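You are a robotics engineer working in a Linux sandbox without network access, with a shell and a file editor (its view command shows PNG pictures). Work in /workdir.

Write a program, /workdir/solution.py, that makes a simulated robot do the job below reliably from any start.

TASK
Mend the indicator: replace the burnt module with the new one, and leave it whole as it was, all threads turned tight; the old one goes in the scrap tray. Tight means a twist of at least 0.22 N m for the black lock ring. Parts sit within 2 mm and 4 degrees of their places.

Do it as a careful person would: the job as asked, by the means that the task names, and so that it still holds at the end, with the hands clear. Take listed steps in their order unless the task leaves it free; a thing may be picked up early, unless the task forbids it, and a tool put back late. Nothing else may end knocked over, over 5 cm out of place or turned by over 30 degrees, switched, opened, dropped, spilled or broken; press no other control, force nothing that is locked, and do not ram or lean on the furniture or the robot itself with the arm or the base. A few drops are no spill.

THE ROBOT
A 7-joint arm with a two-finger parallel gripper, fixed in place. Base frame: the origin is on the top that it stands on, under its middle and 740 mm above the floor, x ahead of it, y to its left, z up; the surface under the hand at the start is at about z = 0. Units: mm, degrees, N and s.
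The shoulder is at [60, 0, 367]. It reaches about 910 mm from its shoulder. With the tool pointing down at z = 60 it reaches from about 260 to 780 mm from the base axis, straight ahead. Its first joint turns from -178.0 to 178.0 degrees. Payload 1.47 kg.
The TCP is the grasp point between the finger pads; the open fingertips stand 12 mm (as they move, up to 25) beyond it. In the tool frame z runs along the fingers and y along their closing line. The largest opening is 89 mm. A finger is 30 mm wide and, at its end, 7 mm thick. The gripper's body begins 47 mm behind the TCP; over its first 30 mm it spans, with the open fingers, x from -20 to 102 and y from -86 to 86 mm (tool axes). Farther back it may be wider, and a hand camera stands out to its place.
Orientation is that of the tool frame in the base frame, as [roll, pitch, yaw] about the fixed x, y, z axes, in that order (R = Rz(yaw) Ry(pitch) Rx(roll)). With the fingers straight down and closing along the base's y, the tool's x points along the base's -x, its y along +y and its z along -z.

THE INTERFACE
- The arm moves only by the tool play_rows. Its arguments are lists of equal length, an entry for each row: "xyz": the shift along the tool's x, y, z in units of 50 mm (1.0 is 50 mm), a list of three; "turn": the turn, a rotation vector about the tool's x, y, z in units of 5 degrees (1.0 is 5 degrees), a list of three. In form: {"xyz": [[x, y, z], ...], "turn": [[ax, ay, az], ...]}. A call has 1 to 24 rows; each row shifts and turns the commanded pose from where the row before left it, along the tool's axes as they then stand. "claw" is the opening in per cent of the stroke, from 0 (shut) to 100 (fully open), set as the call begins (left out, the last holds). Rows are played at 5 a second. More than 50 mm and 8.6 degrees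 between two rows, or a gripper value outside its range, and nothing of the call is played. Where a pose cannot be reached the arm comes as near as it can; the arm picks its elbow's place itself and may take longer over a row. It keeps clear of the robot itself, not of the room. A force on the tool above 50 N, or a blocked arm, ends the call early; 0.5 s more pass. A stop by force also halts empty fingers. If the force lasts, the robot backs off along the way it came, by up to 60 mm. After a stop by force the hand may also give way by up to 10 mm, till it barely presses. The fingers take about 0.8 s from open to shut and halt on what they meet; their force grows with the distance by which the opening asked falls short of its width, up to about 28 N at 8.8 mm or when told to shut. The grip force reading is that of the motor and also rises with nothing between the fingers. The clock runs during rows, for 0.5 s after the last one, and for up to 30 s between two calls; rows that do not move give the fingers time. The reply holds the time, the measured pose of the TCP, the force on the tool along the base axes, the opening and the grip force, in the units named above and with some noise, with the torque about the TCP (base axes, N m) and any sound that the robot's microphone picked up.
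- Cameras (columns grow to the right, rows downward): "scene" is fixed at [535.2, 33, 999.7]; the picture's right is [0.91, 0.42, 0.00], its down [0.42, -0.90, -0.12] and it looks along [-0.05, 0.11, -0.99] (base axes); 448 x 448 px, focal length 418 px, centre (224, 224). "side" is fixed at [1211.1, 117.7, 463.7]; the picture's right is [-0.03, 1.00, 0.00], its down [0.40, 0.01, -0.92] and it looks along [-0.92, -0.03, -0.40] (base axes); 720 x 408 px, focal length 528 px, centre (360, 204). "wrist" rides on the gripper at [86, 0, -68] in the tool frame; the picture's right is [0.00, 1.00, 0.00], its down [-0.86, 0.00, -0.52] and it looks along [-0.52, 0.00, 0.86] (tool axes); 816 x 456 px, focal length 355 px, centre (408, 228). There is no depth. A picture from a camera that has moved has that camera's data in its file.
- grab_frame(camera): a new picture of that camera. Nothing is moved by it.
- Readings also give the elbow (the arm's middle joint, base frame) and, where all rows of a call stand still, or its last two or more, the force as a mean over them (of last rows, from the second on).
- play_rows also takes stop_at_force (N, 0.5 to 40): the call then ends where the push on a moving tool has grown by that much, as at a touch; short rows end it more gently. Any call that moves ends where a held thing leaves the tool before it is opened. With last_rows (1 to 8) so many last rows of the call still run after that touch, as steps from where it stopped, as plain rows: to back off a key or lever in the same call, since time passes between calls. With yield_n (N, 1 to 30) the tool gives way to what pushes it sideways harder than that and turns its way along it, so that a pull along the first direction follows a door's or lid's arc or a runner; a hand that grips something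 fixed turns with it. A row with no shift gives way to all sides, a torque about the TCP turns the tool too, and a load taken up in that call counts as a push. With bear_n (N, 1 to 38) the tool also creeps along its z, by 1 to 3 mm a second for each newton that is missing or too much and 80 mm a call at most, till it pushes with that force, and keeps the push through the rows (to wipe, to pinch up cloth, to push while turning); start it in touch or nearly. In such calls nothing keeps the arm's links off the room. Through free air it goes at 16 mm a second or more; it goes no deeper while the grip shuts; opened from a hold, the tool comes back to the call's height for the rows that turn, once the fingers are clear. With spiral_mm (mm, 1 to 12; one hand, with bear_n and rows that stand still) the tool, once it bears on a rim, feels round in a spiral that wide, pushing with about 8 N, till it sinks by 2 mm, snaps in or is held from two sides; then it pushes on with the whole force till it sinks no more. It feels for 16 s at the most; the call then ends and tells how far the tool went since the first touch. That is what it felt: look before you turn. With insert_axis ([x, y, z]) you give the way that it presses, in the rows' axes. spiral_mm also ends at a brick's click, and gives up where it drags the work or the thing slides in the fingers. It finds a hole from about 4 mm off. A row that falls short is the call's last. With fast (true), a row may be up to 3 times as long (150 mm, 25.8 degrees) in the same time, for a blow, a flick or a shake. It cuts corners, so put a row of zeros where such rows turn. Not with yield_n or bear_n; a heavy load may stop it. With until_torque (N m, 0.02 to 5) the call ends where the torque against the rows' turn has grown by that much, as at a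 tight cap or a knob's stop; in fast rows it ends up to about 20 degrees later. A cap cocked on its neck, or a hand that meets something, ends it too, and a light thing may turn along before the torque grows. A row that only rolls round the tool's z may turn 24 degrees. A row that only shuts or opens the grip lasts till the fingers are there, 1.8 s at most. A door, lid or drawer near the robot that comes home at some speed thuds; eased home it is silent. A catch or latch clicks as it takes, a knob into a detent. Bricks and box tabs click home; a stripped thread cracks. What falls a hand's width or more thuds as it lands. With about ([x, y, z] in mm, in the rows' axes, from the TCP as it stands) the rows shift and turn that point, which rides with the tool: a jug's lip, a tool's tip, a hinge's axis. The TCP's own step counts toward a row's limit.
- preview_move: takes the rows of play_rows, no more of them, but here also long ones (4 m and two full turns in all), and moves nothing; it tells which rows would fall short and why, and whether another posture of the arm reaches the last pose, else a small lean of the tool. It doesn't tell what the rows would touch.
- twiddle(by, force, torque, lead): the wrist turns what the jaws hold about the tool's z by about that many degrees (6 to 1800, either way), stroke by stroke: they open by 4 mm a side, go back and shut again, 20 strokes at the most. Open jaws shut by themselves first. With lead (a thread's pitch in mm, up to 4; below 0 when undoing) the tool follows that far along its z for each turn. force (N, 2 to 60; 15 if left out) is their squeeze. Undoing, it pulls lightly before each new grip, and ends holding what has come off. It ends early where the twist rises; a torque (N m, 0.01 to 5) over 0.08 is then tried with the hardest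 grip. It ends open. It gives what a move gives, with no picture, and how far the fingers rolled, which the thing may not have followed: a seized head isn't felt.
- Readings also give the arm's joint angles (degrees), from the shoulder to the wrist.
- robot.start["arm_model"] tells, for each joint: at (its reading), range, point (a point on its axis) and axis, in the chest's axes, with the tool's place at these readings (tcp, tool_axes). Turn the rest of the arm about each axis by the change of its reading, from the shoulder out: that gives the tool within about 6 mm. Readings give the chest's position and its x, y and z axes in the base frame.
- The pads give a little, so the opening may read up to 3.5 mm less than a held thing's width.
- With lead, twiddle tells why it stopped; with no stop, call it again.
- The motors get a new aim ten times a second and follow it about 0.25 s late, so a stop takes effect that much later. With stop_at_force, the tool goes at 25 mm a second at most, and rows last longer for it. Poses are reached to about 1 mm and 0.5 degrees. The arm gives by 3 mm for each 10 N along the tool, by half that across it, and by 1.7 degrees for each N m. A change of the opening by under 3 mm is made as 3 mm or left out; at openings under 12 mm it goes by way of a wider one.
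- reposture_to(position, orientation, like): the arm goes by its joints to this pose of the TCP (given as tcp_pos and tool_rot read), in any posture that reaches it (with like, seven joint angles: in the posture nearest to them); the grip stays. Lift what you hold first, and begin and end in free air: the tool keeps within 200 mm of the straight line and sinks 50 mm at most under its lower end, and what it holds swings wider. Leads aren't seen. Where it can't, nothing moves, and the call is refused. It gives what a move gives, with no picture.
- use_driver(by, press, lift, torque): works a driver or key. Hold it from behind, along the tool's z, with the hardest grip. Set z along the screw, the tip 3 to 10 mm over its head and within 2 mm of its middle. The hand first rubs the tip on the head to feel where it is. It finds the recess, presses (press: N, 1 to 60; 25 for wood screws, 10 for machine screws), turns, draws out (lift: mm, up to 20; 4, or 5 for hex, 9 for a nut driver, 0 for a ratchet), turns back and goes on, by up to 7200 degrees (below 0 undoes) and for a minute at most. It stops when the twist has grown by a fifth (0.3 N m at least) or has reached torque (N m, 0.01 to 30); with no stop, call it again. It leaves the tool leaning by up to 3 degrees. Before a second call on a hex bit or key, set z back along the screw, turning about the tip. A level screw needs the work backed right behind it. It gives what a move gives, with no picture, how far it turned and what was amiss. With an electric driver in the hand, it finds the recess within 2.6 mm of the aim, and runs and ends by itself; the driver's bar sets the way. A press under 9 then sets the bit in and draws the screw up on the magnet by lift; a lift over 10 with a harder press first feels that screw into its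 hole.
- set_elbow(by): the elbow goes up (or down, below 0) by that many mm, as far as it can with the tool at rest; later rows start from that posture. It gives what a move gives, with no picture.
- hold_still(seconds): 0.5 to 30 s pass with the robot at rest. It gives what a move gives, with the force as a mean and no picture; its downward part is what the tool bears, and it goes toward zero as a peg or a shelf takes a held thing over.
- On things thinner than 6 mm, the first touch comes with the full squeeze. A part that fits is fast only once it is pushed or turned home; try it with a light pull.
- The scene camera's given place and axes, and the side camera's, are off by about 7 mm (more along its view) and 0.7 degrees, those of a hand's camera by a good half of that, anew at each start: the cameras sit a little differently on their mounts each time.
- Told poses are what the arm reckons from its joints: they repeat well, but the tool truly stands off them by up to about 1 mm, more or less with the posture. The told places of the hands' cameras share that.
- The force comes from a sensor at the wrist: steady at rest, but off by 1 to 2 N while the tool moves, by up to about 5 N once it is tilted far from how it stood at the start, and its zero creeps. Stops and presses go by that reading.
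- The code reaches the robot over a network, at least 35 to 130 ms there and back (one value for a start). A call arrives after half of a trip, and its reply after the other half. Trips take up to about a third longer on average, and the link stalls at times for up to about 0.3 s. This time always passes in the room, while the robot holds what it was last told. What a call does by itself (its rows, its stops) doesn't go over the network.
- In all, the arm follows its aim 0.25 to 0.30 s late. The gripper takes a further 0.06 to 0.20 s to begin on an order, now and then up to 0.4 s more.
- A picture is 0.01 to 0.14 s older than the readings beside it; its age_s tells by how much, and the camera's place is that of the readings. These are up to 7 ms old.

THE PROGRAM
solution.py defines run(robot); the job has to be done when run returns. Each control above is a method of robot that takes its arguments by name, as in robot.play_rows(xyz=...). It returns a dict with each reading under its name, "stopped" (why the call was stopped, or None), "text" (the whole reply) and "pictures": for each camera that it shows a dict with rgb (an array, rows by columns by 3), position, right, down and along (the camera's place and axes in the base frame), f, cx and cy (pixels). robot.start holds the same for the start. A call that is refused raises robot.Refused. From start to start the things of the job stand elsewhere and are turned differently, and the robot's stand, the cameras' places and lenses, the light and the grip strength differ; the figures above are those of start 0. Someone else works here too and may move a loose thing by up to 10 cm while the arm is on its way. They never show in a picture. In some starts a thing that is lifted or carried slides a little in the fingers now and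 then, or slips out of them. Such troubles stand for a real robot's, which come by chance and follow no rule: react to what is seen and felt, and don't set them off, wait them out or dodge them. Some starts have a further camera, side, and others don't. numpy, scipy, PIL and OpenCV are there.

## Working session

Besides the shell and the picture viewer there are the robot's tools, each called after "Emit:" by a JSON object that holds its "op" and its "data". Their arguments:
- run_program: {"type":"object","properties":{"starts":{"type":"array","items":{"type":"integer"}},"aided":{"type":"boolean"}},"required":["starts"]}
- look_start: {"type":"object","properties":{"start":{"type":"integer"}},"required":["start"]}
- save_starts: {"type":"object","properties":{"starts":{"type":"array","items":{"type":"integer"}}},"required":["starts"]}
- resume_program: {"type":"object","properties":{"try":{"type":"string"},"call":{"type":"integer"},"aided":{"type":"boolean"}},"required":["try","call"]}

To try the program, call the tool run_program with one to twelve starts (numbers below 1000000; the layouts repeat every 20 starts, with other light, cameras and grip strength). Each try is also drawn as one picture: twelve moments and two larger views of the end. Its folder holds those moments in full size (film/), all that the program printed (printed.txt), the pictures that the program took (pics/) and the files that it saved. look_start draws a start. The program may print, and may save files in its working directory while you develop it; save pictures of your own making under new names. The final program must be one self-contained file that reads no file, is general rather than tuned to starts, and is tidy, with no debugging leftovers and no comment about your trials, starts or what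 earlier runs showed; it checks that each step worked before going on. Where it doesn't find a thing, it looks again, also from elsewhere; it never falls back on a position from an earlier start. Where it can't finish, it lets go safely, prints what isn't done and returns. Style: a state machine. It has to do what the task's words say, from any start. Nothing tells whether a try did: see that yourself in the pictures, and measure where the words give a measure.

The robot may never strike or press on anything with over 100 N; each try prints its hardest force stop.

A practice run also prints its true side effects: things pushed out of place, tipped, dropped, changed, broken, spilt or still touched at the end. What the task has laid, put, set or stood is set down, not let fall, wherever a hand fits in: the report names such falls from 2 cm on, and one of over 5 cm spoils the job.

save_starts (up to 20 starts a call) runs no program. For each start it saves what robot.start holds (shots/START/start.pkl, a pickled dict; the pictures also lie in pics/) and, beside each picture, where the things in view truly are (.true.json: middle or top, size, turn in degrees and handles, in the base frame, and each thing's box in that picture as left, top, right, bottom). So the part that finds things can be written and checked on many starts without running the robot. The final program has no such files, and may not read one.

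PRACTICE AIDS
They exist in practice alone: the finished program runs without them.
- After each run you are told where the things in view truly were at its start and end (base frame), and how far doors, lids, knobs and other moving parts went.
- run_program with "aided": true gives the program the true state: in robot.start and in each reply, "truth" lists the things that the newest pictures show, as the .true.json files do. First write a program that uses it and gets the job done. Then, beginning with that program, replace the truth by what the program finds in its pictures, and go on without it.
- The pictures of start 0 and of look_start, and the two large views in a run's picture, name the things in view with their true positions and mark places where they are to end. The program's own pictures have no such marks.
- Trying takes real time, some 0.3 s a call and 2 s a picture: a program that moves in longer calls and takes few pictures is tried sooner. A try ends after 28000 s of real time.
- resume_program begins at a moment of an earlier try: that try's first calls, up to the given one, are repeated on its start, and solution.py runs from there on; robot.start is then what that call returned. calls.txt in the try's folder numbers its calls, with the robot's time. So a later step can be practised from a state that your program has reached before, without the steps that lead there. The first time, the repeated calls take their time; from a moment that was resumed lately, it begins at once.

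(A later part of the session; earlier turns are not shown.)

```bash
cd /workdir; for s in 20 27 33 36; do echo "== $s"; grep -vE "turn \(|feel -[2-5][0-9]\.[0-9] False|feel -1[0-9]\.[0-9] False|feel 5.0|unfold|^ *[0-9.]+ (PICK|LOCATE|PARK|SEAT)|  cal |measure|tray " runs/021_start$s/printed.txt | cut -c1-170 ; done
```

```text
== 20
   0.0 SURVEY lockring q 
  40.8 UNSCREW lockring q [ 45.  10. -33. 144.  12.  28.  91.]
 125.3   load [450.52 199.74  63.  ] moved [-0. -0. -0.] lean 0.2>0.2 w 57.1 #10 T ([450.0, 200.0, 63.0], 'tilt', 0, 'yaw', -3.0)
 131.7   feel -14.0 True [450.9 200.2  24.2] p 0.5 [0.0, 0.2, 0.3] foot -0.1
 144.0   study lock ring like 0.61/0.61 n26 raw [450.83 200.43   8.05] tilt 1.1 -> [450.75 200.41   8.  ] #12 T ([451.0, 200.0, 8.0], 'tilt', 0, 'yaw', -3.0)
 170.0   load [459.74 -58.78  76.3 ] moved [ 0. -0.  0.] lean 0.3>0.3 w 41.2 #14 T ([459.0, -59.0, 76.0], 'tilt', 0, 'yaw', 161.0)
park: it slipped out of the fingers
 198.8   study dome like 0.48/0.48 n26 raw [459.04 -59.71  23.47] tilt 3.3 -> None #16 T ([488.0, -112.0, 21.0], 'tilt', 0, 'yaw', 161.0)
 227.1   study dome like 0.89/0.89 n2 raw [ 488.36 -111.66   23.56] tilt 0.6 -> [ 488.36 -111.66   23.56] #18 T ([488.0, -112.0, 21.0], 'tilt', 0, 'yaw', 161.0)
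 247.4   load [559.81 190.4   63.35] moved [-0.  0.  0.] lean 0.1>0.1 w 35.3 #20 T ([559.0, 190.0, 63.0], 'tilt', 0, 'yaw', -170.0)
 253.6   feel -14.0 True [559.3 190.2  28.1] p 0.2 [0.9, -0.1, 0.2] foot 0.6
 266.1   study diffuser like 0.89/0.89 n2 raw [559.46 190.21   7.85] tilt 0.7 -> [559.47 190.25   7.85] #22 T ([559.0, 190.0, 8.0], 'tilt', 0, 'yaw', -170.0)
 285.8   load [459.34 -29.61  66.8 ] moved [ 0. -0. -0.] lean 0.1>0.1 w 34.7 #24 T ([459.0, -30.0, 67.0], 'tilt', 0, 'yaw', 165.0)
 291.6   feel -14.0 True [460.3 -30.1  31.1] p -0.0 [0.6, -0.6, -0.1] foot 0.2
 304.1   study reflector like 0.82/0.82 n2 raw [459.7  -29.89  12.2 ] tilt 1.8 -> [459.72 -29.97  12.  ] #26 T ([459.0, -30.0, 12.0], 'tilt', 0, 'yaw', 165.0)
 315.0 SCRAP burntmodule q [  6.  19.   4. 144.  -4.  18.   2.]
 322.6   load [233.62 -21.01  64.01] moved [-0.15  0.06 -0.21] lean -0.2>-3.5 w 21.6 #30 T ([234.0, -21.0, 64.0], 'tilt', 10, 'yaw', 163.0)
 329.4   feel -14.0 True [258.5 -20.5  35.5] p -3.5 [0.7, 0.0, -0.6] foot 4.6
 346.6   study burnt module like 0.77/0.77 n2 raw [256.85 -20.44  10.67] tilt 1.0 -> [256.82 -20.48  10.7 ] #32 T ([256.0, -20.0, 11.0], 'tilt', 0, 'yaw', 163.0)
 361.1   study new module like 0.84/0.84 n2 raw [682.76  66.86  11.42] tilt 2.4 -> [682.64  66.83  10.7 ] #35 T ([682.0, 67.0, 11.0], 'tilt', 0, 'yaw', -154.0)
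 377.8   load [451.55  70.73  65.7 ] moved [0. 0. 0.] lean 0.1>0.1 w 22.1 #37 T ([452.0, 71.0, 66.0], 'tilt', 0, 'yaw', -150.0)
 382.0   feel -11.0 True [452.   70.1  78.1] p -0.2 [0.4, -0.5, 0.1] foot 47.2 off [ 0.3 -0. ]
 384.2   load [450.78  69.8   66.5 ] moved [0. 0. 0.] lean 0.1>0.1 w 22.1 #38 T ([451.0, 70.0, 67.0], 'tilt', 0, 'yaw', -150.0)
 387.5   feel -11.0 True [451.7  69.9  77.8] p 0.2 [0.7, -0.5, -0.1] foot 46.9 off [0.14 0.06]
 389.6   load [450.69  69.63  66.9 ] moved [ 0.  0. -0.] lean 0.1>0.1 w 22.1 #39 T ([451.0, 70.0, 67.0], 'tilt', 1, 'yaw', -150.0)
 392.9   feel -11.0 True [452.   70.2  78.2] p 0.3 [1.0, -0.2, -0.2] foot 47.3 off [0.53 0.3 ]
 395.1   load [451.56  70.52  66.7 ] moved [ 0. -0.  0.] lean 0.1>0.1 w 22.1 #40 T ([452.0, 71.0, 67.0], 'tilt', 0, 'yaw', -150.0)
 399.1   feel -11.0 True [451.   69.6  74.8] p -0.0 [1.1, -0.1, 0.2] foot 43.9 off [-0.69 -0.33]
 411.2   study new module like 0.92/0.92 n2 raw [451.11  69.65  51.35] tilt 3.5 -> [451.11  69.65  51.35] #42 T ([451.0, 70.0, 51.0], 'tilt', 0, 'yaw', -150.0)
 421.1   study reflector like 0.82/0.82 n2 raw [459.76 -29.92  12.01] tilt 1.0 -> [459.78 -29.93  12.  ] #44 T ([459.0, -30.0, 12.0], 'tilt', 0, 'yaw', 165.0)
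 438.2   load [450.78  70.18  83.  ] moved [-0.  0.  0.] lean -0.1>-0.1 w 35.3 #46 T ([451.0, 70.0, 83.0], 'tilt', 0, 'yaw', -166.0)
 444.5   feel -21.7 True [450.4  69.7  75. ] p 0.3 [1.3, -0.5, 0.6] foot 44.0 off [ 0.02 -0.03]
 456.4   study reflector like 0.75/0.75 n2 raw [450.74  70.02  55.83] tilt 0.8 -> [450.74  70.02  55.83] #48 T ([450.0, 70.0, 56.0], 'tilt', 0, 'yaw', -165.0)
 465.9   study diffuser like 0.90/0.90 n2 raw [559.61 190.22   8.17] tilt 0.6 -> [559.53 190.12   7.85] #50 T ([559.0, 190.0, 8.0], 'tilt', 0, 'yaw', -170.0)
 481.4   load [450.05  70.25  87.15] moved [ 0. -0.  0.] lean 0.1>0.1 w 35.3 #52 T ([450.0, 70.0, 88.0], 'tilt', 0, 'yaw', 179.0)
 486.1   feel -13.0 True [450.6  69.6  89.5] p 0.2 [1.2, -0.7, 0.2] foot 61.7 off [ 0.03 -0.21]
 498.2   study diffuser like 0.81/0.81 n2 raw [450.96  69.45  70.03] tilt 0.5 -> [450.96  69.45  70.03] #54 T ([450.0, 70.0, 70.0], 'tilt', 0, 'yaw', 180.0)
 507.6   study dome like 0.91/0.91 n2 raw [ 488.24 -112.31   21.45] tilt 2.1 -> [ 487.92 -112.68   21.5 ] #56 T ([488.0, -112.0, 21.0], 'tilt', 0, 'yaw', 161.0)
 527.0   load [468.   -58.9   74.39] moved [-1.26 -0.01  1.55] lean -9.9>-11.1 w 41.7 #58 T ([469.0, -59.0, 76.0], 'tilt', 1, 'yaw', 75.0)
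 535.8   feel -14.0 True [474.3 -60.6  38.5] p -11.0 [0.8, 0.5, 0.1] foot -0.9
 563.6   study dome like 0.93/0.93 n2 raw [471.32 -60.26  21.6 ] tilt 1.1 -> [471.24 -60.13  21.5 ] #60 T ([471.0, -60.0, 21.0], 'tilt', 0, 'yaw', 75.0)
the dome is not yet where it is to go
 580.3   load [449.94  69.37 109.96] moved [-1.12 -0.08  1.44] lean 0.1>1.8 w 41.7 #62 T ([451.0, 70.0, 111.0], 'tilt', 0, 'yaw', 92.0)
 586.6   feel -41.0 True [451.1  69.9 113. ] p 2.1 [0.8, -0.5, 0.0] foot 72.9 off [ 0.53 -0.16]
 589.0   load [451.17  69.84 111.84] moved [ 0. -0.  0.] lean 1.8>1.8 w 41.7 #63 T ([452.0, 70.0, 113.0], 'tilt', 2, 'yaw', 93.0)
 594.0   feel -41.0 True [451.   69.9 109.3] p 2.0 [0.8, -0.5, -0.5] foot 69.2 off [ 0.39 -0.14]
 596.4   load [450.9   69.93 112.24] moved [-0. -0.  0.] lean 1.8>1.8 w 41.7 #64 T ([452.0, 70.0, 114.0], 'tilt', 1, 'yaw', 92.0)
 601.3   feel -41.0 True [451.4  70.3 109.4] p 2.0 [0.7, -0.5, 0.0] foot 69.3 off [0.86 0.18]
 603.7   load [451.71  69.98 111.64] moved [-0.  0. -0.] lean 1.8>1.8 w 41.7 #65 T ([453.0, 70.0, 113.0], 'tilt', 1, 'yaw', 93.0)
 612.4   feel -41.0 True [451.2  70.1  94.3] p 1.8 [0.8, -0.4, -0.1] foot 54.2 off [ 0.56 -0.01]
 615.0   load [450.67  69.84 111.24] moved [-0. -0. -0.] lean 1.8>1.8 w 41.7 #66 T ([452.0, 70.0, 113.0], 'tilt', 1, 'yaw', 92.0)
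 622.3   feel -41.0 True [450.7  70.3 112.5] p 1.9 [1.0, -0.5, -0.5] foot 72.4 off [0.14 0.37]
 624.7   load [450.42  70.34 111.34] moved [0. 0. 0.] lean 1.8>1.8 w 41.7 #67 T ([451.0, 71.0, 113.0], 'tilt', 0, 'yaw', 92.0)
 629.1   feel -41.0 True [451.4  69.1 112.6] p 1.9 [0.9, -0.3, 0.1] foot 72.5 off [ 0.62 -0.93]
 631.5   load [451.12  69.24 111.04] moved [0. 0. 0.] lean 1.8>1.8 w 41.7 #68 T ([452.0, 70.0, 113.0], 'tilt', 0, 'yaw', 92.0)
 636.9   feel -41.0 True [451.6  70.5 112.2] p 1.9 [0.8, 0.0, -0.6] foot 72.1 off [1.06 0.41]
 639.2   load [451.62  70.44 111.84] moved [-0. -0.  0.] lean 1.8>1.8 w 41.7 #69 T ([453.0, 71.0, 113.0], 'tilt', 0, 'yaw', 92.0)
 650.2   feel -41.0 True [450.5  70.1  82.5] p 1.9 [1.0, 0.0, -0.1] foot 42.4 off [-0.1   0.21]
 663.3   study dome like 0.93/0.93 n2 raw [451.44  70.28  65.18] tilt 0.6 -> [451.44  70.28  65.18] #71 T ([451.0, 70.0, 65.0], 'tilt', 0, 'yaw', 92.0)
 674.5   study lock ring like 0.65/0.65 n26 raw [450.93 199.78   7.52] tilt 0.8 -> [451.05 199.78   8.  ] #73 T ([451.0, 200.0, 8.0], 'tilt', 0, 'yaw', -3.0)
seat: it slipped out of the fingers
 700.9   study lock ring like 0.65/0.65 n26 raw [446.82 201.92   7.83] tilt 1.1 -> [446.81 201.97   8.  ] #76 T ([447.0, 202.0, 8.0], 'tilt', 0, 'yaw', -8.0)
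 719.4   load [451.17  70.38 107.1 ] moved [0. 0. 0.] lean -0.1>-0.1 w 57.1 #78 T ([451.0, 70.0, 107.0], 'tilt', 1, 'yaw', -24.0)
 736.3   feel -53.8 True [450.3  69.8  64. ] p -0.1 [0.3, -0.6, -0.7] foot 40.1 off [-0.51  0.15]
 748.2   study lock ring like 0.72/0.72 n2 raw [450.13  69.81  47.59] tilt 2.4 -> [450.13  69.81  47.59] #80 T ([450.0, 70.0, 48.0], 'tilt', 0, 'yaw', -24.0)
 748.2 TIGHTEN  q [ 14.  11.  -4. 144.   1.  25.  -0.]
 883.8   tight (0.44,) True [-0.01, 0.02, 0.28, 0.33, 0.14, 0.34, 0.71, 0.84] from ([450.0, 70.0, 43.0], 'tilt', 0, 'yaw', 161.0) to ([450.0, 70.0, 43.0], 'tilt', 0, 'yaw
 883.8 VERIFY  q [ 44.  27. -28. 141.  40.  19.   0.]
 900.9   study lock ring like 0.71/0.71 n2 raw [450.45  69.66  42.14] tilt 2.5 -> [450.45  69.66  42.14] #82 T ([450.0, 70.0, 43.0], 'tilt', 0, 'yaw', 151.0)
 909.4   study dome like 0.94/0.94 n2 raw [450.19  69.46  65.47] tilt 0.3 -> [450.19  69.46  65.47] #84 T ([450.0, 70.0, 65.0], 'tilt', 0, 'yaw', 91.0)
 909.4 LEAVE  q [  0.   8.  10. 144.  -4.  28.   3.]
the indicator is mended
 912.3 end; setbacks 3 cpu 31
== 27
   0.0 SURVEY lockring q 
  42.0 UNSCREW lockring q [ 50.  20. -34. 131.  20.  34.  86.]
park: it slipped out of the fingers
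 141.7   study lock ring like 0.77/0.77 n2 raw [473.67 267.27   7.9 ] tilt 0.3 -> [473.76 267.25   8.  ] #11 T ([474.0, 266.0, 8.0], 'tilt', 0, 'yaw', -5.0)
 158.8    SOUND heard thud
park: it slipped out of the fingers
 168.5   study dome like 0.96/0.96 n2 raw [589.78 249.64  21.86] tilt 1.0 -> [589.47 249.79  21.5 ] #14 T ([589.0, 249.0, 21.0], 'tilt', 0, 'yaw', 175.0)
 189.1   load [639.8  169.6   62.55] moved [-0.  0.  0.] lean -0.1>-0.1 w 35.5 #16 T ([639.0, 169.0, 62.0], 'tilt', 0, 'yaw', 166.0)
 195.5   feel -14.0 True [639.5 169.6  28.5] p -0.1 [-0.2, -0.2, 0.1] foot 0.5
 208.1   study diffuser like 0.85/0.85 n2 raw [639.33 169.48   8.26] tilt 0.5 -> [639.15 169.4    7.85] #18 T ([639.0, 169.0, 8.0], 'tilt', 0, 'yaw', 166.0)
 226.2   load [400.76 210.82  66.7 ] moved [-0. -0. -0.] lean -0.3>-0.3 w 35.2 #20 T ([400.0, 210.0, 67.0], 'tilt', 0, 'yaw', 166.0)
 232.4   feel -14.0 True [400.5 211.2  30.8] p -0.2 [-0.4, 0.0, -0.2] foot 0.1
 245.3   study reflector like 0.84/0.84 n2 raw [400.36 211.22  12.11] tilt 1.7 -> [400.43 211.1   12.  ] #22 T ([400.0, 211.0, 12.0], 'tilt', 0, 'yaw', 167.0)
 257.1 SCRAP burntmodule q [ 11.  26.   4. 131.  -4.  23.   3.]
 265.3   load [281.    30.09  61.7 ] moved [0. 0. 0.] lean 0.2>0.2 w 21.8 #26 T ([281.0, 30.0, 62.0], 'tilt', 0, 'yaw', 172.0)
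 270.6   feel -14.0 True [281.3  30.5  39.1] p 0.3 [-0.4, -0.4, -0.4] foot 7.3
 292.4   study burnt module like 0.78/0.78 n2 raw [281.36  30.39  10.26] tilt 0.9 -> [281.59  30.22  10.7 ] #28 T ([281.0, 30.0, 11.0], 'tilt', 0, 'yaw', 176.0)
 309.2   study new module like 0.83/0.83 n2 raw [692.19  61.64  11.15] tilt 1.6 -> [691.9   61.61  10.7 ] #31 T ([692.0, 61.0, 11.0], 'tilt', 0, 'yaw', -172.0)
 322.8   load [499.98 120.12  66.8 ] moved [ 0.  0. -0.] lean -0.1>-0.1 w 22.1 #33 T ([501.0, 120.0, 67.0], 'tilt', 0, 'yaw', -163.0)
 326.7   feel -11.0 True [500.9 120.5  75.2] p -0.1 [-0.4, -0.4, -0.1] foot 43.8 off [-0.05  0.24]
 339.2   study new module like 0.92/0.92 n2 raw [500.85 120.4   51.3 ] tilt 3.7 -> [500.85 120.4   51.3 ] #35 T ([501.0, 120.0, 51.0], 'tilt', 0, 'yaw', -154.0)
 349.5   study reflector like 0.84/0.84 n2 raw [400.33 211.39  12.22] tilt 1.7 -> [400.37 211.26  12.  ] #37 T ([400.0, 211.0, 12.0], 'tilt', 0, 'yaw', 167.0)
 364.3   load [501.05 120.96  82.7 ] moved [0. 0. 0.] lean -0.1>-0.1 w 34.9 #39 T ([501.0, 121.0, 83.0], 'tilt', 0, 'yaw', -179.0)
 375.1   feel -21.7 True [501.2 120.   75.7] p -0.1 [-0.2, -0.4, -0.3] foot 43.9 off [ 0.47 -0.2 ]
 388.9   study reflector like 0.76/0.76 n2 raw [500.6  120.15  54.79] tilt 1.0 -> [500.6  120.15  54.79] #41 T ([501.0, 120.0, 56.0], 'tilt', 0, 'yaw', -179.0)
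 398.3   study diffuser like 0.85/0.85 n2 raw [639.19 169.7    7.96] tilt 0.8 -> [639.16 169.74   7.85] #43 T ([639.0, 169.0, 8.0], 'tilt', 0, 'yaw', 166.0)
 415.2   load [500.73 120.2   86.05] moved [-0. -0.  0.] lean 0.0>0.0 w 35.2 #45 T ([500.0, 120.0, 86.0], 'tilt', 0, 'yaw', -179.0)
 420.8   feel -12.1 True [500.7 119.3  90.2] p 0.1 [0.0, -0.1, -0.2] foot 61.8 off [-0.39 -0.79]
 434.4   study diffuser like 0.77/0.77 n2 raw [500.1  119.03  69.78] tilt 0.1 -> [500.1  119.03  69.78] #47 T ([500.0, 119.0, 70.0], 'tilt', 0, 'yaw', -179.0)
 444.9   study dome like 0.94/0.94 n2 raw [589.41 249.6   21.53] tilt 1.1 -> [589.36 249.57  21.5 ] #49 T ([589.0, 249.0, 21.0], 'tilt', 0, 'yaw', 175.0)
 459.6   load [500.65 119.87 110.7 ] moved [-0. -0.  0.] lean -0.4>-0.4 w 41.6 #51 T ([501.0, 120.0, 110.0], 'tilt', 0, 'yaw', 165.0)
 470.4   feel -40.7 True [500.2 120.3  82.1] p -0.3 [0.0, 0.2, -0.4] foot 43.8 off [-0.19  0.09]
 482.9   study dome like 0.93/0.93 n2 raw [500.64 119.99  65.41] tilt 0.5 -> [500.64 119.99  65.41] #53 T ([500.0, 120.0, 65.0], 'tilt', 0, 'yaw', 165.0)
 493.7   study lock ring like 0.73/0.73 n2 raw [473.77 266.76   8.03] tilt 0.5 -> [473.8  266.76   8.  ] #55 T ([474.0, 266.0, 8.0], 'tilt', 0, 'yaw', -5.0)
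 510.6   load [500.53 119.56 106.8 ] moved [ 0.  0. -0.] lean -0.3>-0.3 w 57.3 #57 T ([501.0, 119.0, 107.0], 'tilt', 0, 'yaw', -22.0)
 526.9   feel -54.0 True [500.2 120.1  63.8] p -0.7 [-0.3, 0.2, -0.3] foot 40.2 off [-0.91  0.04]
 538.8   study lock ring like 0.77/0.77 n2 raw [500.17 120.04  47.59] tilt 1.4 -> [500.17 120.04  47.59] #59 T ([500.0, 120.0, 48.0], 'tilt', 0, 'yaw', -21.0)
 538.8 TIGHTEN  q [ 24.  20.  -9. 132.   5.  29.  -4.]
 660.6   tight (0.44,) True [0.04, -0.04, 0.22, -0.1, 0.41, 0.25, 0.6, 0.69] from ([500.0, 120.0, 43.0], 'tilt', 0, 'yaw', 164.0) to ([500.0, 120.0, 43.0], 'tilt', 0, 'ya
 660.6 VERIFY  q [ 46.  33. -28. 128.  36.  26.   5.]
 675.2   study lock ring like 0.71/0.71 n2 raw [499.96 120.13  42.69] tilt 1.8 -> [499.96 120.13  42.69] #61 T ([500.0, 120.0, 43.0], 'tilt', 0, 'yaw', 155.0)
 685.6   study dome like 0.93/0.93 n2 raw [500.81 120.12  65.58] tilt 0.7 -> [500.81 120.12  65.58] #63 T ([500.0, 120.0, 65.0], 'tilt', 0, 'yaw', 165.0)
 685.6 LEAVE  q [ 45.  19. -29. 131.  17.  33. -12.]
the indicator is mended
 688.6 end; setbacks 2 cpu 15
== 33
   0.0 SURVEY lockring q 
  40.3 UNSCREW lockring q [-68.  30.  41. 121. -30.  40. -79.]
 161.4   load [499.12 -99.59  63.96] moved [-0.69 -0.13 -0.46] lean -0.2>-4.3 w 56.7 #10 T ([500.0, -100.0, 67.0], 'tilt', 0, 'yaw', -2.0)
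 170.9   feel -14.0 True [ 502.  -100.3   22.8] p -4.0 [-0.5, 0.0, 0.9] foot -1.0
 183.1   study lock ring like 0.76/0.76 n2 raw [500.53 -99.89   8.11] tilt 0.4 -> [500.48 -99.91   8.  ] #12 T ([501.0, -100.0, 8.0], 'tilt', 0, 'yaw', -2.0)
 201.5   load [ 478.92 -359.66   76.6 ] moved [0. 0. 0.] lean -0.0>-0.0 w 41.6 #14 T ([479.0, -360.0, 77.0], 'tilt', 0, 'yaw', -132.0)
 207.9   feel -14.0 True [ 480.2 -360.1   38.2] p 0.1 [-0.1, 0.3, 0.6] foot -0.1
 233.6   study dome like 0.98/0.98 n2 raw [ 479.86 -360.11   22.33] tilt 0.4 -> [ 479.68 -360.     21.5 ] #16 T ([480.0, -360.0, 21.0], 'tilt', 0, 'yaw', -132.0)
 254.5   load [ 640.12 -150.1    63.05] moved [ 0.  0. -0.] lean 0.2>0.2 w 35.6 #18 T ([640.0, -150.0, 63.0], 'tilt', 0, 'yaw', -167.0)
 260.6   feel -14.0 True [ 640.6 -150.8   27.4] p 0.2 [0.3, 0.0, 0.7] foot -0.0
 273.4   study diffuser like 0.83/0.83 n2 raw [ 639.96 -150.8     7.7 ] tilt 0.3 -> [ 640.01 -150.86    7.85] #20 T ([640.0, -151.0, 8.0], 'tilt', 0, 'yaw', -167.0)
 293.3   load [ 620.11 -220.74   67.7 ] moved [-0.  0. -0.] lean 0.1>0.1 w 35.1 #22 T ([620.0, -221.0, 67.0], 'tilt', 0, 'yaw', 174.0)
 299.6   feel -14.0 True [ 620.5 -221.    30.9] p -0.2 [0.0, 0.3, 0.6] foot 0.4
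 311.6   study reflector like 0.83/0.83 n2 raw [ 619.73 -220.61   12.08] tilt 0.7 -> [ 619.68 -220.55   12.  ] #24 T ([620.0, -221.0, 12.0], 'tilt', 0, 'yaw', 174.0)
 322.6 SCRAP burntmodule q [-25.  31.  -3. 122.   4.  27.  -3.]
 330.4   load [ 279.54 -320.87   62.5 ] moved [-0. -0.  0.] lean -0.0>0.0 w 21.9 #28 T ([280.0, -322.0, 63.0], 'tilt', 0, 'yaw', 152.0)
 336.2   feel -14.0 True [ 279.5 -321.5   36.1] p 0.1 [0.0, -0.4, 0.7] foot 3.8
 348.7   study burnt module like 0.89/0.89 n2 raw [ 279.63 -321.29   10.57] tilt 2.2 -> [ 279.89 -321.52   10.7 ] #30 T ([280.0, -322.0, 11.0], 'tilt', 0, 'yaw', 152.0)
 371.1   study new module like 0.89/0.89 n2 raw [ 668.74 -338.59   11.32] tilt 1.5 -> [ 668.63 -338.51   10.7 ] #33 T ([669.0, -339.0, 11.0], 'tilt', 0, 'yaw', 178.0)
 389.6   load [610.96 -49.83  61.81] moved [ 0. -0. -0.] lean 9.6>9.6 w 21.9 #35 T ([612.0, -50.0, 62.0], 'tilt', 0, 'yaw', 143.0)
 395.7   feel -14.0 True [607.7 -47.4  31.2] p 9.7 [0.5, 0.2, 0.7] foot 0.1
 408.0   study new module like 0.91/0.91 n2 raw [611.3  -50.17   7.11] tilt 2.8 -> [611.21 -50.37   6.7 ] #37 T ([612.0, -50.0, 7.0], 'tilt', 0, 'yaw', 143.0)
the new module is not yet where it is to go
 427.8   load [ 498.98 -230.11   67.  ] moved [-0.  0. -0.] lean 0.0>0.0 w 21.9 #39 T ([500.0, -230.0, 67.0], 'tilt', 0, 'yaw', 148.0)
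 434.0   feel -11.0 True [ 499.3 -229.8   75.7] p 0.1 [0.0, 0.2, 1.0] foot 44.0 off [-0.27  0.07]
 446.2   study new module like 0.96/0.96 n2 raw [ 499.82 -230.     51.44] tilt 2.3 -> [ 499.82 -230.     51.44] #41 T ([500.0, -230.0, 51.0], 'tilt', 0, 'yaw', 149.0)
 455.2   study reflector like 0.82/0.82 n2 raw [ 619.54 -220.53   11.4 ] tilt 1.0 -> [ 619.81 -220.57   12.  ] #43 T ([620.0, -221.0, 12.0], 'tilt', 0, 'yaw', 174.0)
 469.4   load [ 499.77 -230.34   83.3 ] moved [-0. -0.  0.] lean 0.1>0.1 w 35.1 #45 T ([500.0, -231.0, 83.0], 'tilt', 0, 'yaw', 180.0)
 478.7   feel -21.6 True [ 500.4 -229.5   75.1] p -0.2 [0.2, -0.1, 0.9] foot 44.0 off [-0.13  0.77]
 490.5   study reflector like 0.77/0.77 n2 raw [ 500.12 -229.45   56.31] tilt 0.2 -> [ 500.12 -229.45   56.31] #47 T ([500.0, -230.0, 56.0], 'tilt', 0, 'yaw', -180.0)
 500.7   study diffuser like 0.83/0.83 n2 raw [ 640.13 -150.64    7.63] tilt 0.2 -> [ 640.19 -150.71    7.85] #49 T ([640.0, -151.0, 8.0], 'tilt', 0, 'yaw', -167.0)
 515.5   load [ 499.82 -231.15   87.65] moved [-0.  0.  0.] lean -0.4>-0.4 w 35.6 #51 T ([500.0, -231.0, 88.0], 'tilt', 0, 'yaw', -179.0)
 522.2   feel -13.4 True [ 499.9 -230.2   89.5] p -0.5 [0.2, 0.2, 1.0] foot 61.6 off [ 0.2  -0.19]
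 534.2   study diffuser like 0.73/0.73 n2 raw [ 499.45 -230.36   70.11] tilt 0.4 -> [ 499.45 -230.36   70.11] #53 T ([500.0, -230.0, 70.0], 'tilt', 0, 'yaw', -180.0)
 550.5   study dome like 0.97/0.97 n2 raw [ 479.84 -360.15   22.12] tilt 0.5 -> [ 479.64 -360.11   21.5 ] #55 T ([480.0, -360.0, 21.0], 'tilt', 0, 'yaw', -132.0)
 564.9   load [ 499.13 -229.66  111.4 ] moved [-0.  0. -0.] lean 0.2>0.2 w 41.6 #57 T ([500.0, -230.0, 111.0], 'tilt', 0, 'yaw', -180.0)
 575.6   feel -41.1 True [ 501.3 -230.4   82.7] p 0.3 [0.5, 0.2, 1.2] foot 43.8 off [1.22 0.17]
 587.6   study dome like 0.96/0.96 n2 raw [ 500.93 -230.54   65.53] tilt 0.6 -> [ 500.93 -230.54   65.53] #59 T ([501.0, -231.0, 65.0], 'tilt', 0, 'yaw', 180.0)
 598.6   study lock ring like 0.77/0.77 n2 raw [ 500.77 -100.02    8.07] tilt 0.5 -> [ 500.73 -100.02    8.  ] #61 T ([501.0, -100.0, 8.0], 'tilt', 0, 'yaw', -2.0)
 616.5    SOUND heard thud
seat: it slipped out of the fingers
 629.1   study lock ring like 0.03/0.25 n26 raw [ 500.76 -137.08    8.84] tilt 1.6 -> None #64 T ([505.0, -131.0, 8.0], 'tilt', 0, 'yaw', -5.0)
 654.7   study lock ring like 0.76/0.76 n2 raw [ 504.69 -131.24    7.94] tilt 0.3 -> [ 504.71 -131.28    8.  ] #66 T ([505.0, -131.0, 8.0], 'tilt', 0, 'yaw', -5.0)
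 664.9   study dome like 0.94/0.94 n2 raw [ 500.98 -230.35   65.41] tilt 0.8 -> [ 500.98 -230.35   65.41] #68 T ([501.0, -231.0, 65.0], 'tilt', 0, 'yaw', 180.0)
 675.2   study lock ring like 0.77/0.77 n2 raw [ 504.83 -131.21    8.29] tilt 0.3 -> [ 504.74 -131.07    8.  ] #70 T ([505.0, -131.0, 8.0], 'tilt', 0, 'yaw', -5.0)
 694.3   load [ 500.37 -230.82  107.9 ] moved [-0. -0.  0.] lean -0.2>-0.2 w 57.2 #72 T ([501.0, -231.0, 108.0], 'tilt', 0, 'yaw', -65.0)
 709.1   feel -54.1 True [ 499.7 -230.    64.3] p -0.2 [0.2, 0.0, 1.1] foot 40.0 off [-0.47  0.05]
 721.1   study lock ring like 0.76/0.76 n2 raw [ 499.62 -230.     47.93] tilt 1.3 -> [ 499.62 -230.     47.93] #74 T ([500.0, -230.0, 48.0], 'tilt', 0, 'yaw', -64.0)
 721.1 TIGHTEN  q [-22.  25.  -5. 123.   4.  33.  -2.]
 812.9   tight (0.44,) True [0.03, -0.08, 0.2, 0.05, 0.5, 0.45, 0.36, 0.58] from ([500.0, -230.0, 43.0], 'tilt', 0, 'yaw', 121.0) to ([500.0, -230.0, 43.0], 'tilt', 0, 'y
 812.9 VERIFY  q [-13.  34. -13. 121.  17.  26.  19.]
 822.5   study lock ring like 0.76/0.76 n2 raw [ 499.69 -230.     42.75] tilt 1.5 -> [ 499.69 -230.     42.75] #76 T ([500.0, -230.0, 43.0], 'tilt', 0, 'yaw', 112.0)
 830.9   study dome like 0.96/0.96 n2 raw [ 500.18 -230.55   65.32] tilt 0.4 -> [ 500.18 -230.55   65.32] #78 T ([500.0, -231.0, 65.0], 'tilt', 0, 'yaw', 180.0)
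 830.9 LEAVE  q [-15.  23. -13. 122.   8.  35.  -6.]
the indicator is mended
 833.9 end; setbacks 2 cpu 34
== 36
   0.0 SURVEY lockring q 
  41.1 UNSCREW lockring q [-31.  26.  34. 123. -23.  38. -84.]
 163.8   load [550.58 150.33  63.8 ] moved [-0. -0. -0.] lean -0.4>-0.4 w 58.1 #10 T ([550.0, 150.0, 64.0], 'tilt', 0, 'yaw', -5.0)
 170.1   feel -14.0 True [550.5 150.4  23.8] p -0.5 [0.2, -0.2, 0.1] foot 0.1
 198.7   study lock ring like 0.76/0.76 n2 raw [550.02 150.26   7.85] tilt 0.5 -> [550.08 150.29   8.  ] #12 T ([550.0, 150.0, 8.0], 'tilt', 0, 'yaw', -5.0)
 219.0   load [439.99 140.36  76.3 ] moved [ 0. -0.  0.] lean 0.2>0.2 w 42.0 #14 T ([440.0, 140.0, 76.0], 'tilt', 0, 'yaw', 167.0)
 225.1   feel -14.0 True [440.8 140.8  38.8] p 0.2 [0.3, 0.0, -0.2] foot 0.3
 244.2   study dome like 0.95/0.95 n2 raw [440.79 140.99  21.67] tilt 1.4 -> [440.6  141.01  21.5 ] #16 T ([440.0, 141.0, 21.0], 'tilt', 0, 'yaw', 167.0)
 263.2   load [639.65 129.33  62.85] moved [-0. -0.  0.] lean 0.3>0.3 w 35.5 #18 T ([639.0, 129.0, 62.0], 'tilt', 0, 'yaw', 167.0)
 269.3   feel -14.0 True [640.  129.4  27.6] p 0.2 [-0.1, 0.1, 0.2] foot 0.4
 285.7   study diffuser like 0.90/0.90 n2 raw [639.99 129.23   8.  ] tilt 0.4 -> [639.93 129.23   7.85] #20 T ([639.0, 129.0, 8.0], 'tilt', 0, 'yaw', 167.0)
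 305.3   load [549.64 -90.09  66.3 ] moved [-0. -0.  0.] lean -0.1>-0.1 w 35.3 #22 T ([549.0, -90.0, 67.0], 'tilt', 0, 'yaw', -103.0)
 311.8   feel -14.0 True [550.  -89.7  30.5] p -0.0 [0.2, 0.0, 0.0] foot 0.2
 338.0   study reflector like 0.85/0.85 n2 raw [549.83 -89.8   12.64] tilt 1.5 -> [549.7  -90.12  12.  ] #24 T ([549.0, -90.0, 12.0], 'tilt', 0, 'yaw', -103.0)
 354.1 SCRAP burntmodule q [-22.  33.  23. 122. -26.  30.  19.]
 367.3   load [330.71 -71.24  61.6 ] moved [-0. -0.  0.] lean -0.1>-0.1 w 22.1 #28 T ([331.0, -71.0, 62.0], 'tilt', 0, 'yaw', -167.0)
 373.0   feel -14.0 True [331.6 -71.8  35.6] p 0.2 [0.2, 0.0, 0.0] foot 3.7
 404.4   study burnt module like 0.85/0.85 n2 raw [330.68 -71.67  10.41] tilt 1.7 -> [331.02 -71.74  10.7 ] #30 T ([330.0, -72.0, 11.0], 'tilt', 0, 'yaw', -167.0)
 421.3   study new module like 0.86/0.86 n2 raw [758.25 -44.39  11.45] tilt 1.7 -> [758.16 -44.52  10.7 ] #33 T ([758.0, -45.0, 11.0], 'tilt', 0, 'yaw', -162.0)
 440.2   load [679.31  49.29  61.79] moved [-0. -0. -0.] lean 10.0>10.0 w 21.6 #35 T ([680.0, 49.0, 62.0], 'tilt', 0, 'yaw', -173.0)
 446.5   feel -14.0 True [677.2  50.   31.9] p 10.1 [0.2, 0.0, 0.1] foot -0.1
 459.2   study new module like 0.85/0.85 n2 raw [680.94  49.5    7.65] tilt 2.3 -> [681.04  49.38   6.7 ] #37 T ([681.0, 49.0, 7.0], 'tilt', 0, 'yaw', -173.0)
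the new module is not yet where it is to go
 478.2   load [550.59  19.53  66.3 ] moved [0. 0. 0.] lean 0.1>0.1 w 21.6 #39 T ([551.0, 19.0, 67.0], 'tilt', 0, 'yaw', -164.0)
 482.9   feel -11.0 True [551.2  19.7  77.8] p -0.1 [-0.2, 0.1, -0.4] foot 45.9 off [-0.22  0.17]
 485.1   load [549.85  19.19  67.11] moved [-0. -0.  0.] lean 0.1>0.1 w 21.6 #40 T ([551.0, 19.0, 68.0], 'tilt', 1, 'yaw', -163.0)
 489.9   feel -11.0 True [550.9  20.   77.4] p 0.2 [-0.2, 0.0, -0.6] foot 45.5 off [-0.38  0.3 ]
 492.1   load [550.19  19.99  66.6 ] moved [-0. -0.  0.] lean 0.1>0.1 w 21.6 #41 T ([551.0, 20.0, 67.0], 'tilt', 1, 'yaw', -163.0)
 495.4   feel -11.0 True [552.3  19.9  79.4] p 0.3 [-0.4, -0.1, 0.1] foot 47.5 off [1.06 0.14]
 497.6   load [551.14  20.19  66.8 ] moved [0. 0. 0.] lean 0.1>0.1 w 21.6 #42 T ([552.0, 20.0, 67.0], 'tilt', 1, 'yaw', -163.0)
 503.0   feel -11.0 True [550.7  19.7  75.6] p 0.4 [-0.1, 0.2, 0.1] foot 43.7 off [-0.5   0.01]
 515.3   study new module like 0.93/0.93 n2 raw [551.02  19.63  51.51] tilt 3.7 -> [551.02  19.63  51.51] #44 T ([550.0, 19.0, 51.0], 'tilt', 0, 'yaw', -163.0)
 524.6   study reflector like 0.84/0.84 n2 raw [549.84 -89.75  12.23] tilt 1.5 -> [549.78 -89.85  12.  ] #46 T ([549.0, -90.0, 12.0], 'tilt', 0, 'yaw', -103.0)
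 540.1   load [550.19  19.55  82.9 ] moved [-0.  0.  0.] lean 0.1>0.1 w 35.3 #48 T ([550.0, 19.0, 83.0], 'tilt', 0, 'yaw', 179.0)
 547.8   feel -21.9 True [551.2  20.3  75.4] p 0.2 [0.2, 0.1, 0.1] foot 43.7 off [0.7  0.45]
 560.0   study reflector like 0.75/0.75 n2 raw [550.78  20.42  55.81] tilt 0.6 -> [550.78  20.42  55.81] #50 T ([551.0, 20.0, 56.0], 'tilt', 0, 'yaw', 179.0)
 569.1   study diffuser like 0.90/0.90 n2 raw [640.   129.4    8.26] tilt 0.3 -> [639.82 129.37   7.85] #52 T ([639.0, 129.0, 8.0], 'tilt', 0, 'yaw', 167.0)
 585.6   load [550.63  20.    87.65] moved [0. 0. 0.] lean 0.4>0.4 w 35.5 #54 T ([550.0, 20.0, 88.0], 'tilt', 0, 'yaw', 180.0)
 593.4   feel -13.0 True [550.3  19.7  89.5] p 0.6 [0.2, -0.2, 0.1] foot 61.8 off [ 0.46 -0.16]
 605.6   study diffuser like 0.87/0.87 n2 raw [550.94  19.71  69.82] tilt 0.6 -> [550.94  19.71  69.82] #56 T ([550.0, 19.0, 70.0], 'tilt', 0, 'yaw', 180.0)
 615.7   study dome like 0.95/0.95 n2 raw [440.87 141.21  21.58] tilt 1.4 -> [440.76 141.24  21.5 ] #58 T ([440.0, 141.0, 21.0], 'tilt', 0, 'yaw', 167.0)
 632.6   load [550.05  19.83 110.7 ] moved [-0. -0. -0.] lean -0.2>-0.2 w 42.0 #60 T ([550.0, 20.0, 111.0], 'tilt', 0, 'yaw', 179.0)
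 643.5   feel -40.8 True [551.3  19.8  82.2] p -0.2 [0.3, 0.3, -0.1] foot 44.1 off [ 0.58 -0.07]
 656.0   study dome like 0.95/0.95 n2 raw [551.1   19.81  65.57] tilt 0.4 -> [551.1   19.81  65.57] #62 T ([550.0, 20.0, 65.0], 'tilt', 0, 'yaw', 180.0)
 667.4   study lock ring like 0.76/0.76 n2 raw [550.27 150.41   8.19] tilt 0.7 -> [550.12 150.39   8.  ] #64 T ([550.0, 150.0, 8.0], 'tilt', 0, 'yaw', -5.0)
 682.9   load [550.13  20.21 106.5 ] moved [0. 0. 0.] lean -0.3>-0.3 w 58.1 #66 T ([550.0, 20.0, 107.0], 'tilt', 0, 'yaw', -21.0)
 700.1   feel -54.2 True [549.9  20.1  64.4] p -0.3 [-0.1, 0.2, -0.2] foot 39.9 off [-0.69  0.36]
 712.1   study lock ring like 0.77/0.77 n2 raw [550.53  20.18  48.14] tilt 1.9 -> [550.53  20.18  48.14] #68 T ([550.0, 20.0, 48.0], 'tilt', 0, 'yaw', -21.0)
 712.1 TIGHTEN  q [ 11.  24.  -8. 124.   6.  32.  -4.]
 829.4   tight (0.44,) True [0.07, 0.13, 0.22, 0.21, 0.41, 0.37, 0.21, 0.16, 0.31, 0.41, 0.62, 0.46] from ([550.0, 20.0, 43.0], 'tilt', 0, 'yaw', 164.0) to ([550.0, 20.0,
 829.4 VERIFY  q [ 30.  36. -26. 121.  32.  29.  15.]
 843.5   study lock ring like 0.72/0.72 n2 raw [550.37  20.12  42.93] tilt 2.0 -> [550.37  20.12  42.93] #70 T ([550.0, 20.0, 43.0], 'tilt', 0, 'yaw', 156.0)
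 853.6   study dome like 0.96/0.96 n2 raw [551.1   19.82  65.43] tilt 0.5 -> [551.1   19.82  65.43] #72 T ([550.0, 19.0, 65.0], 'tilt', 0, 'yaw', 180.0)
 853.6 LEAVE  q [ 27.  24. -24. 123.  16.  36. -11.]
the indicator is mended
 856.6 end; setbacks 1 cpu 18
```

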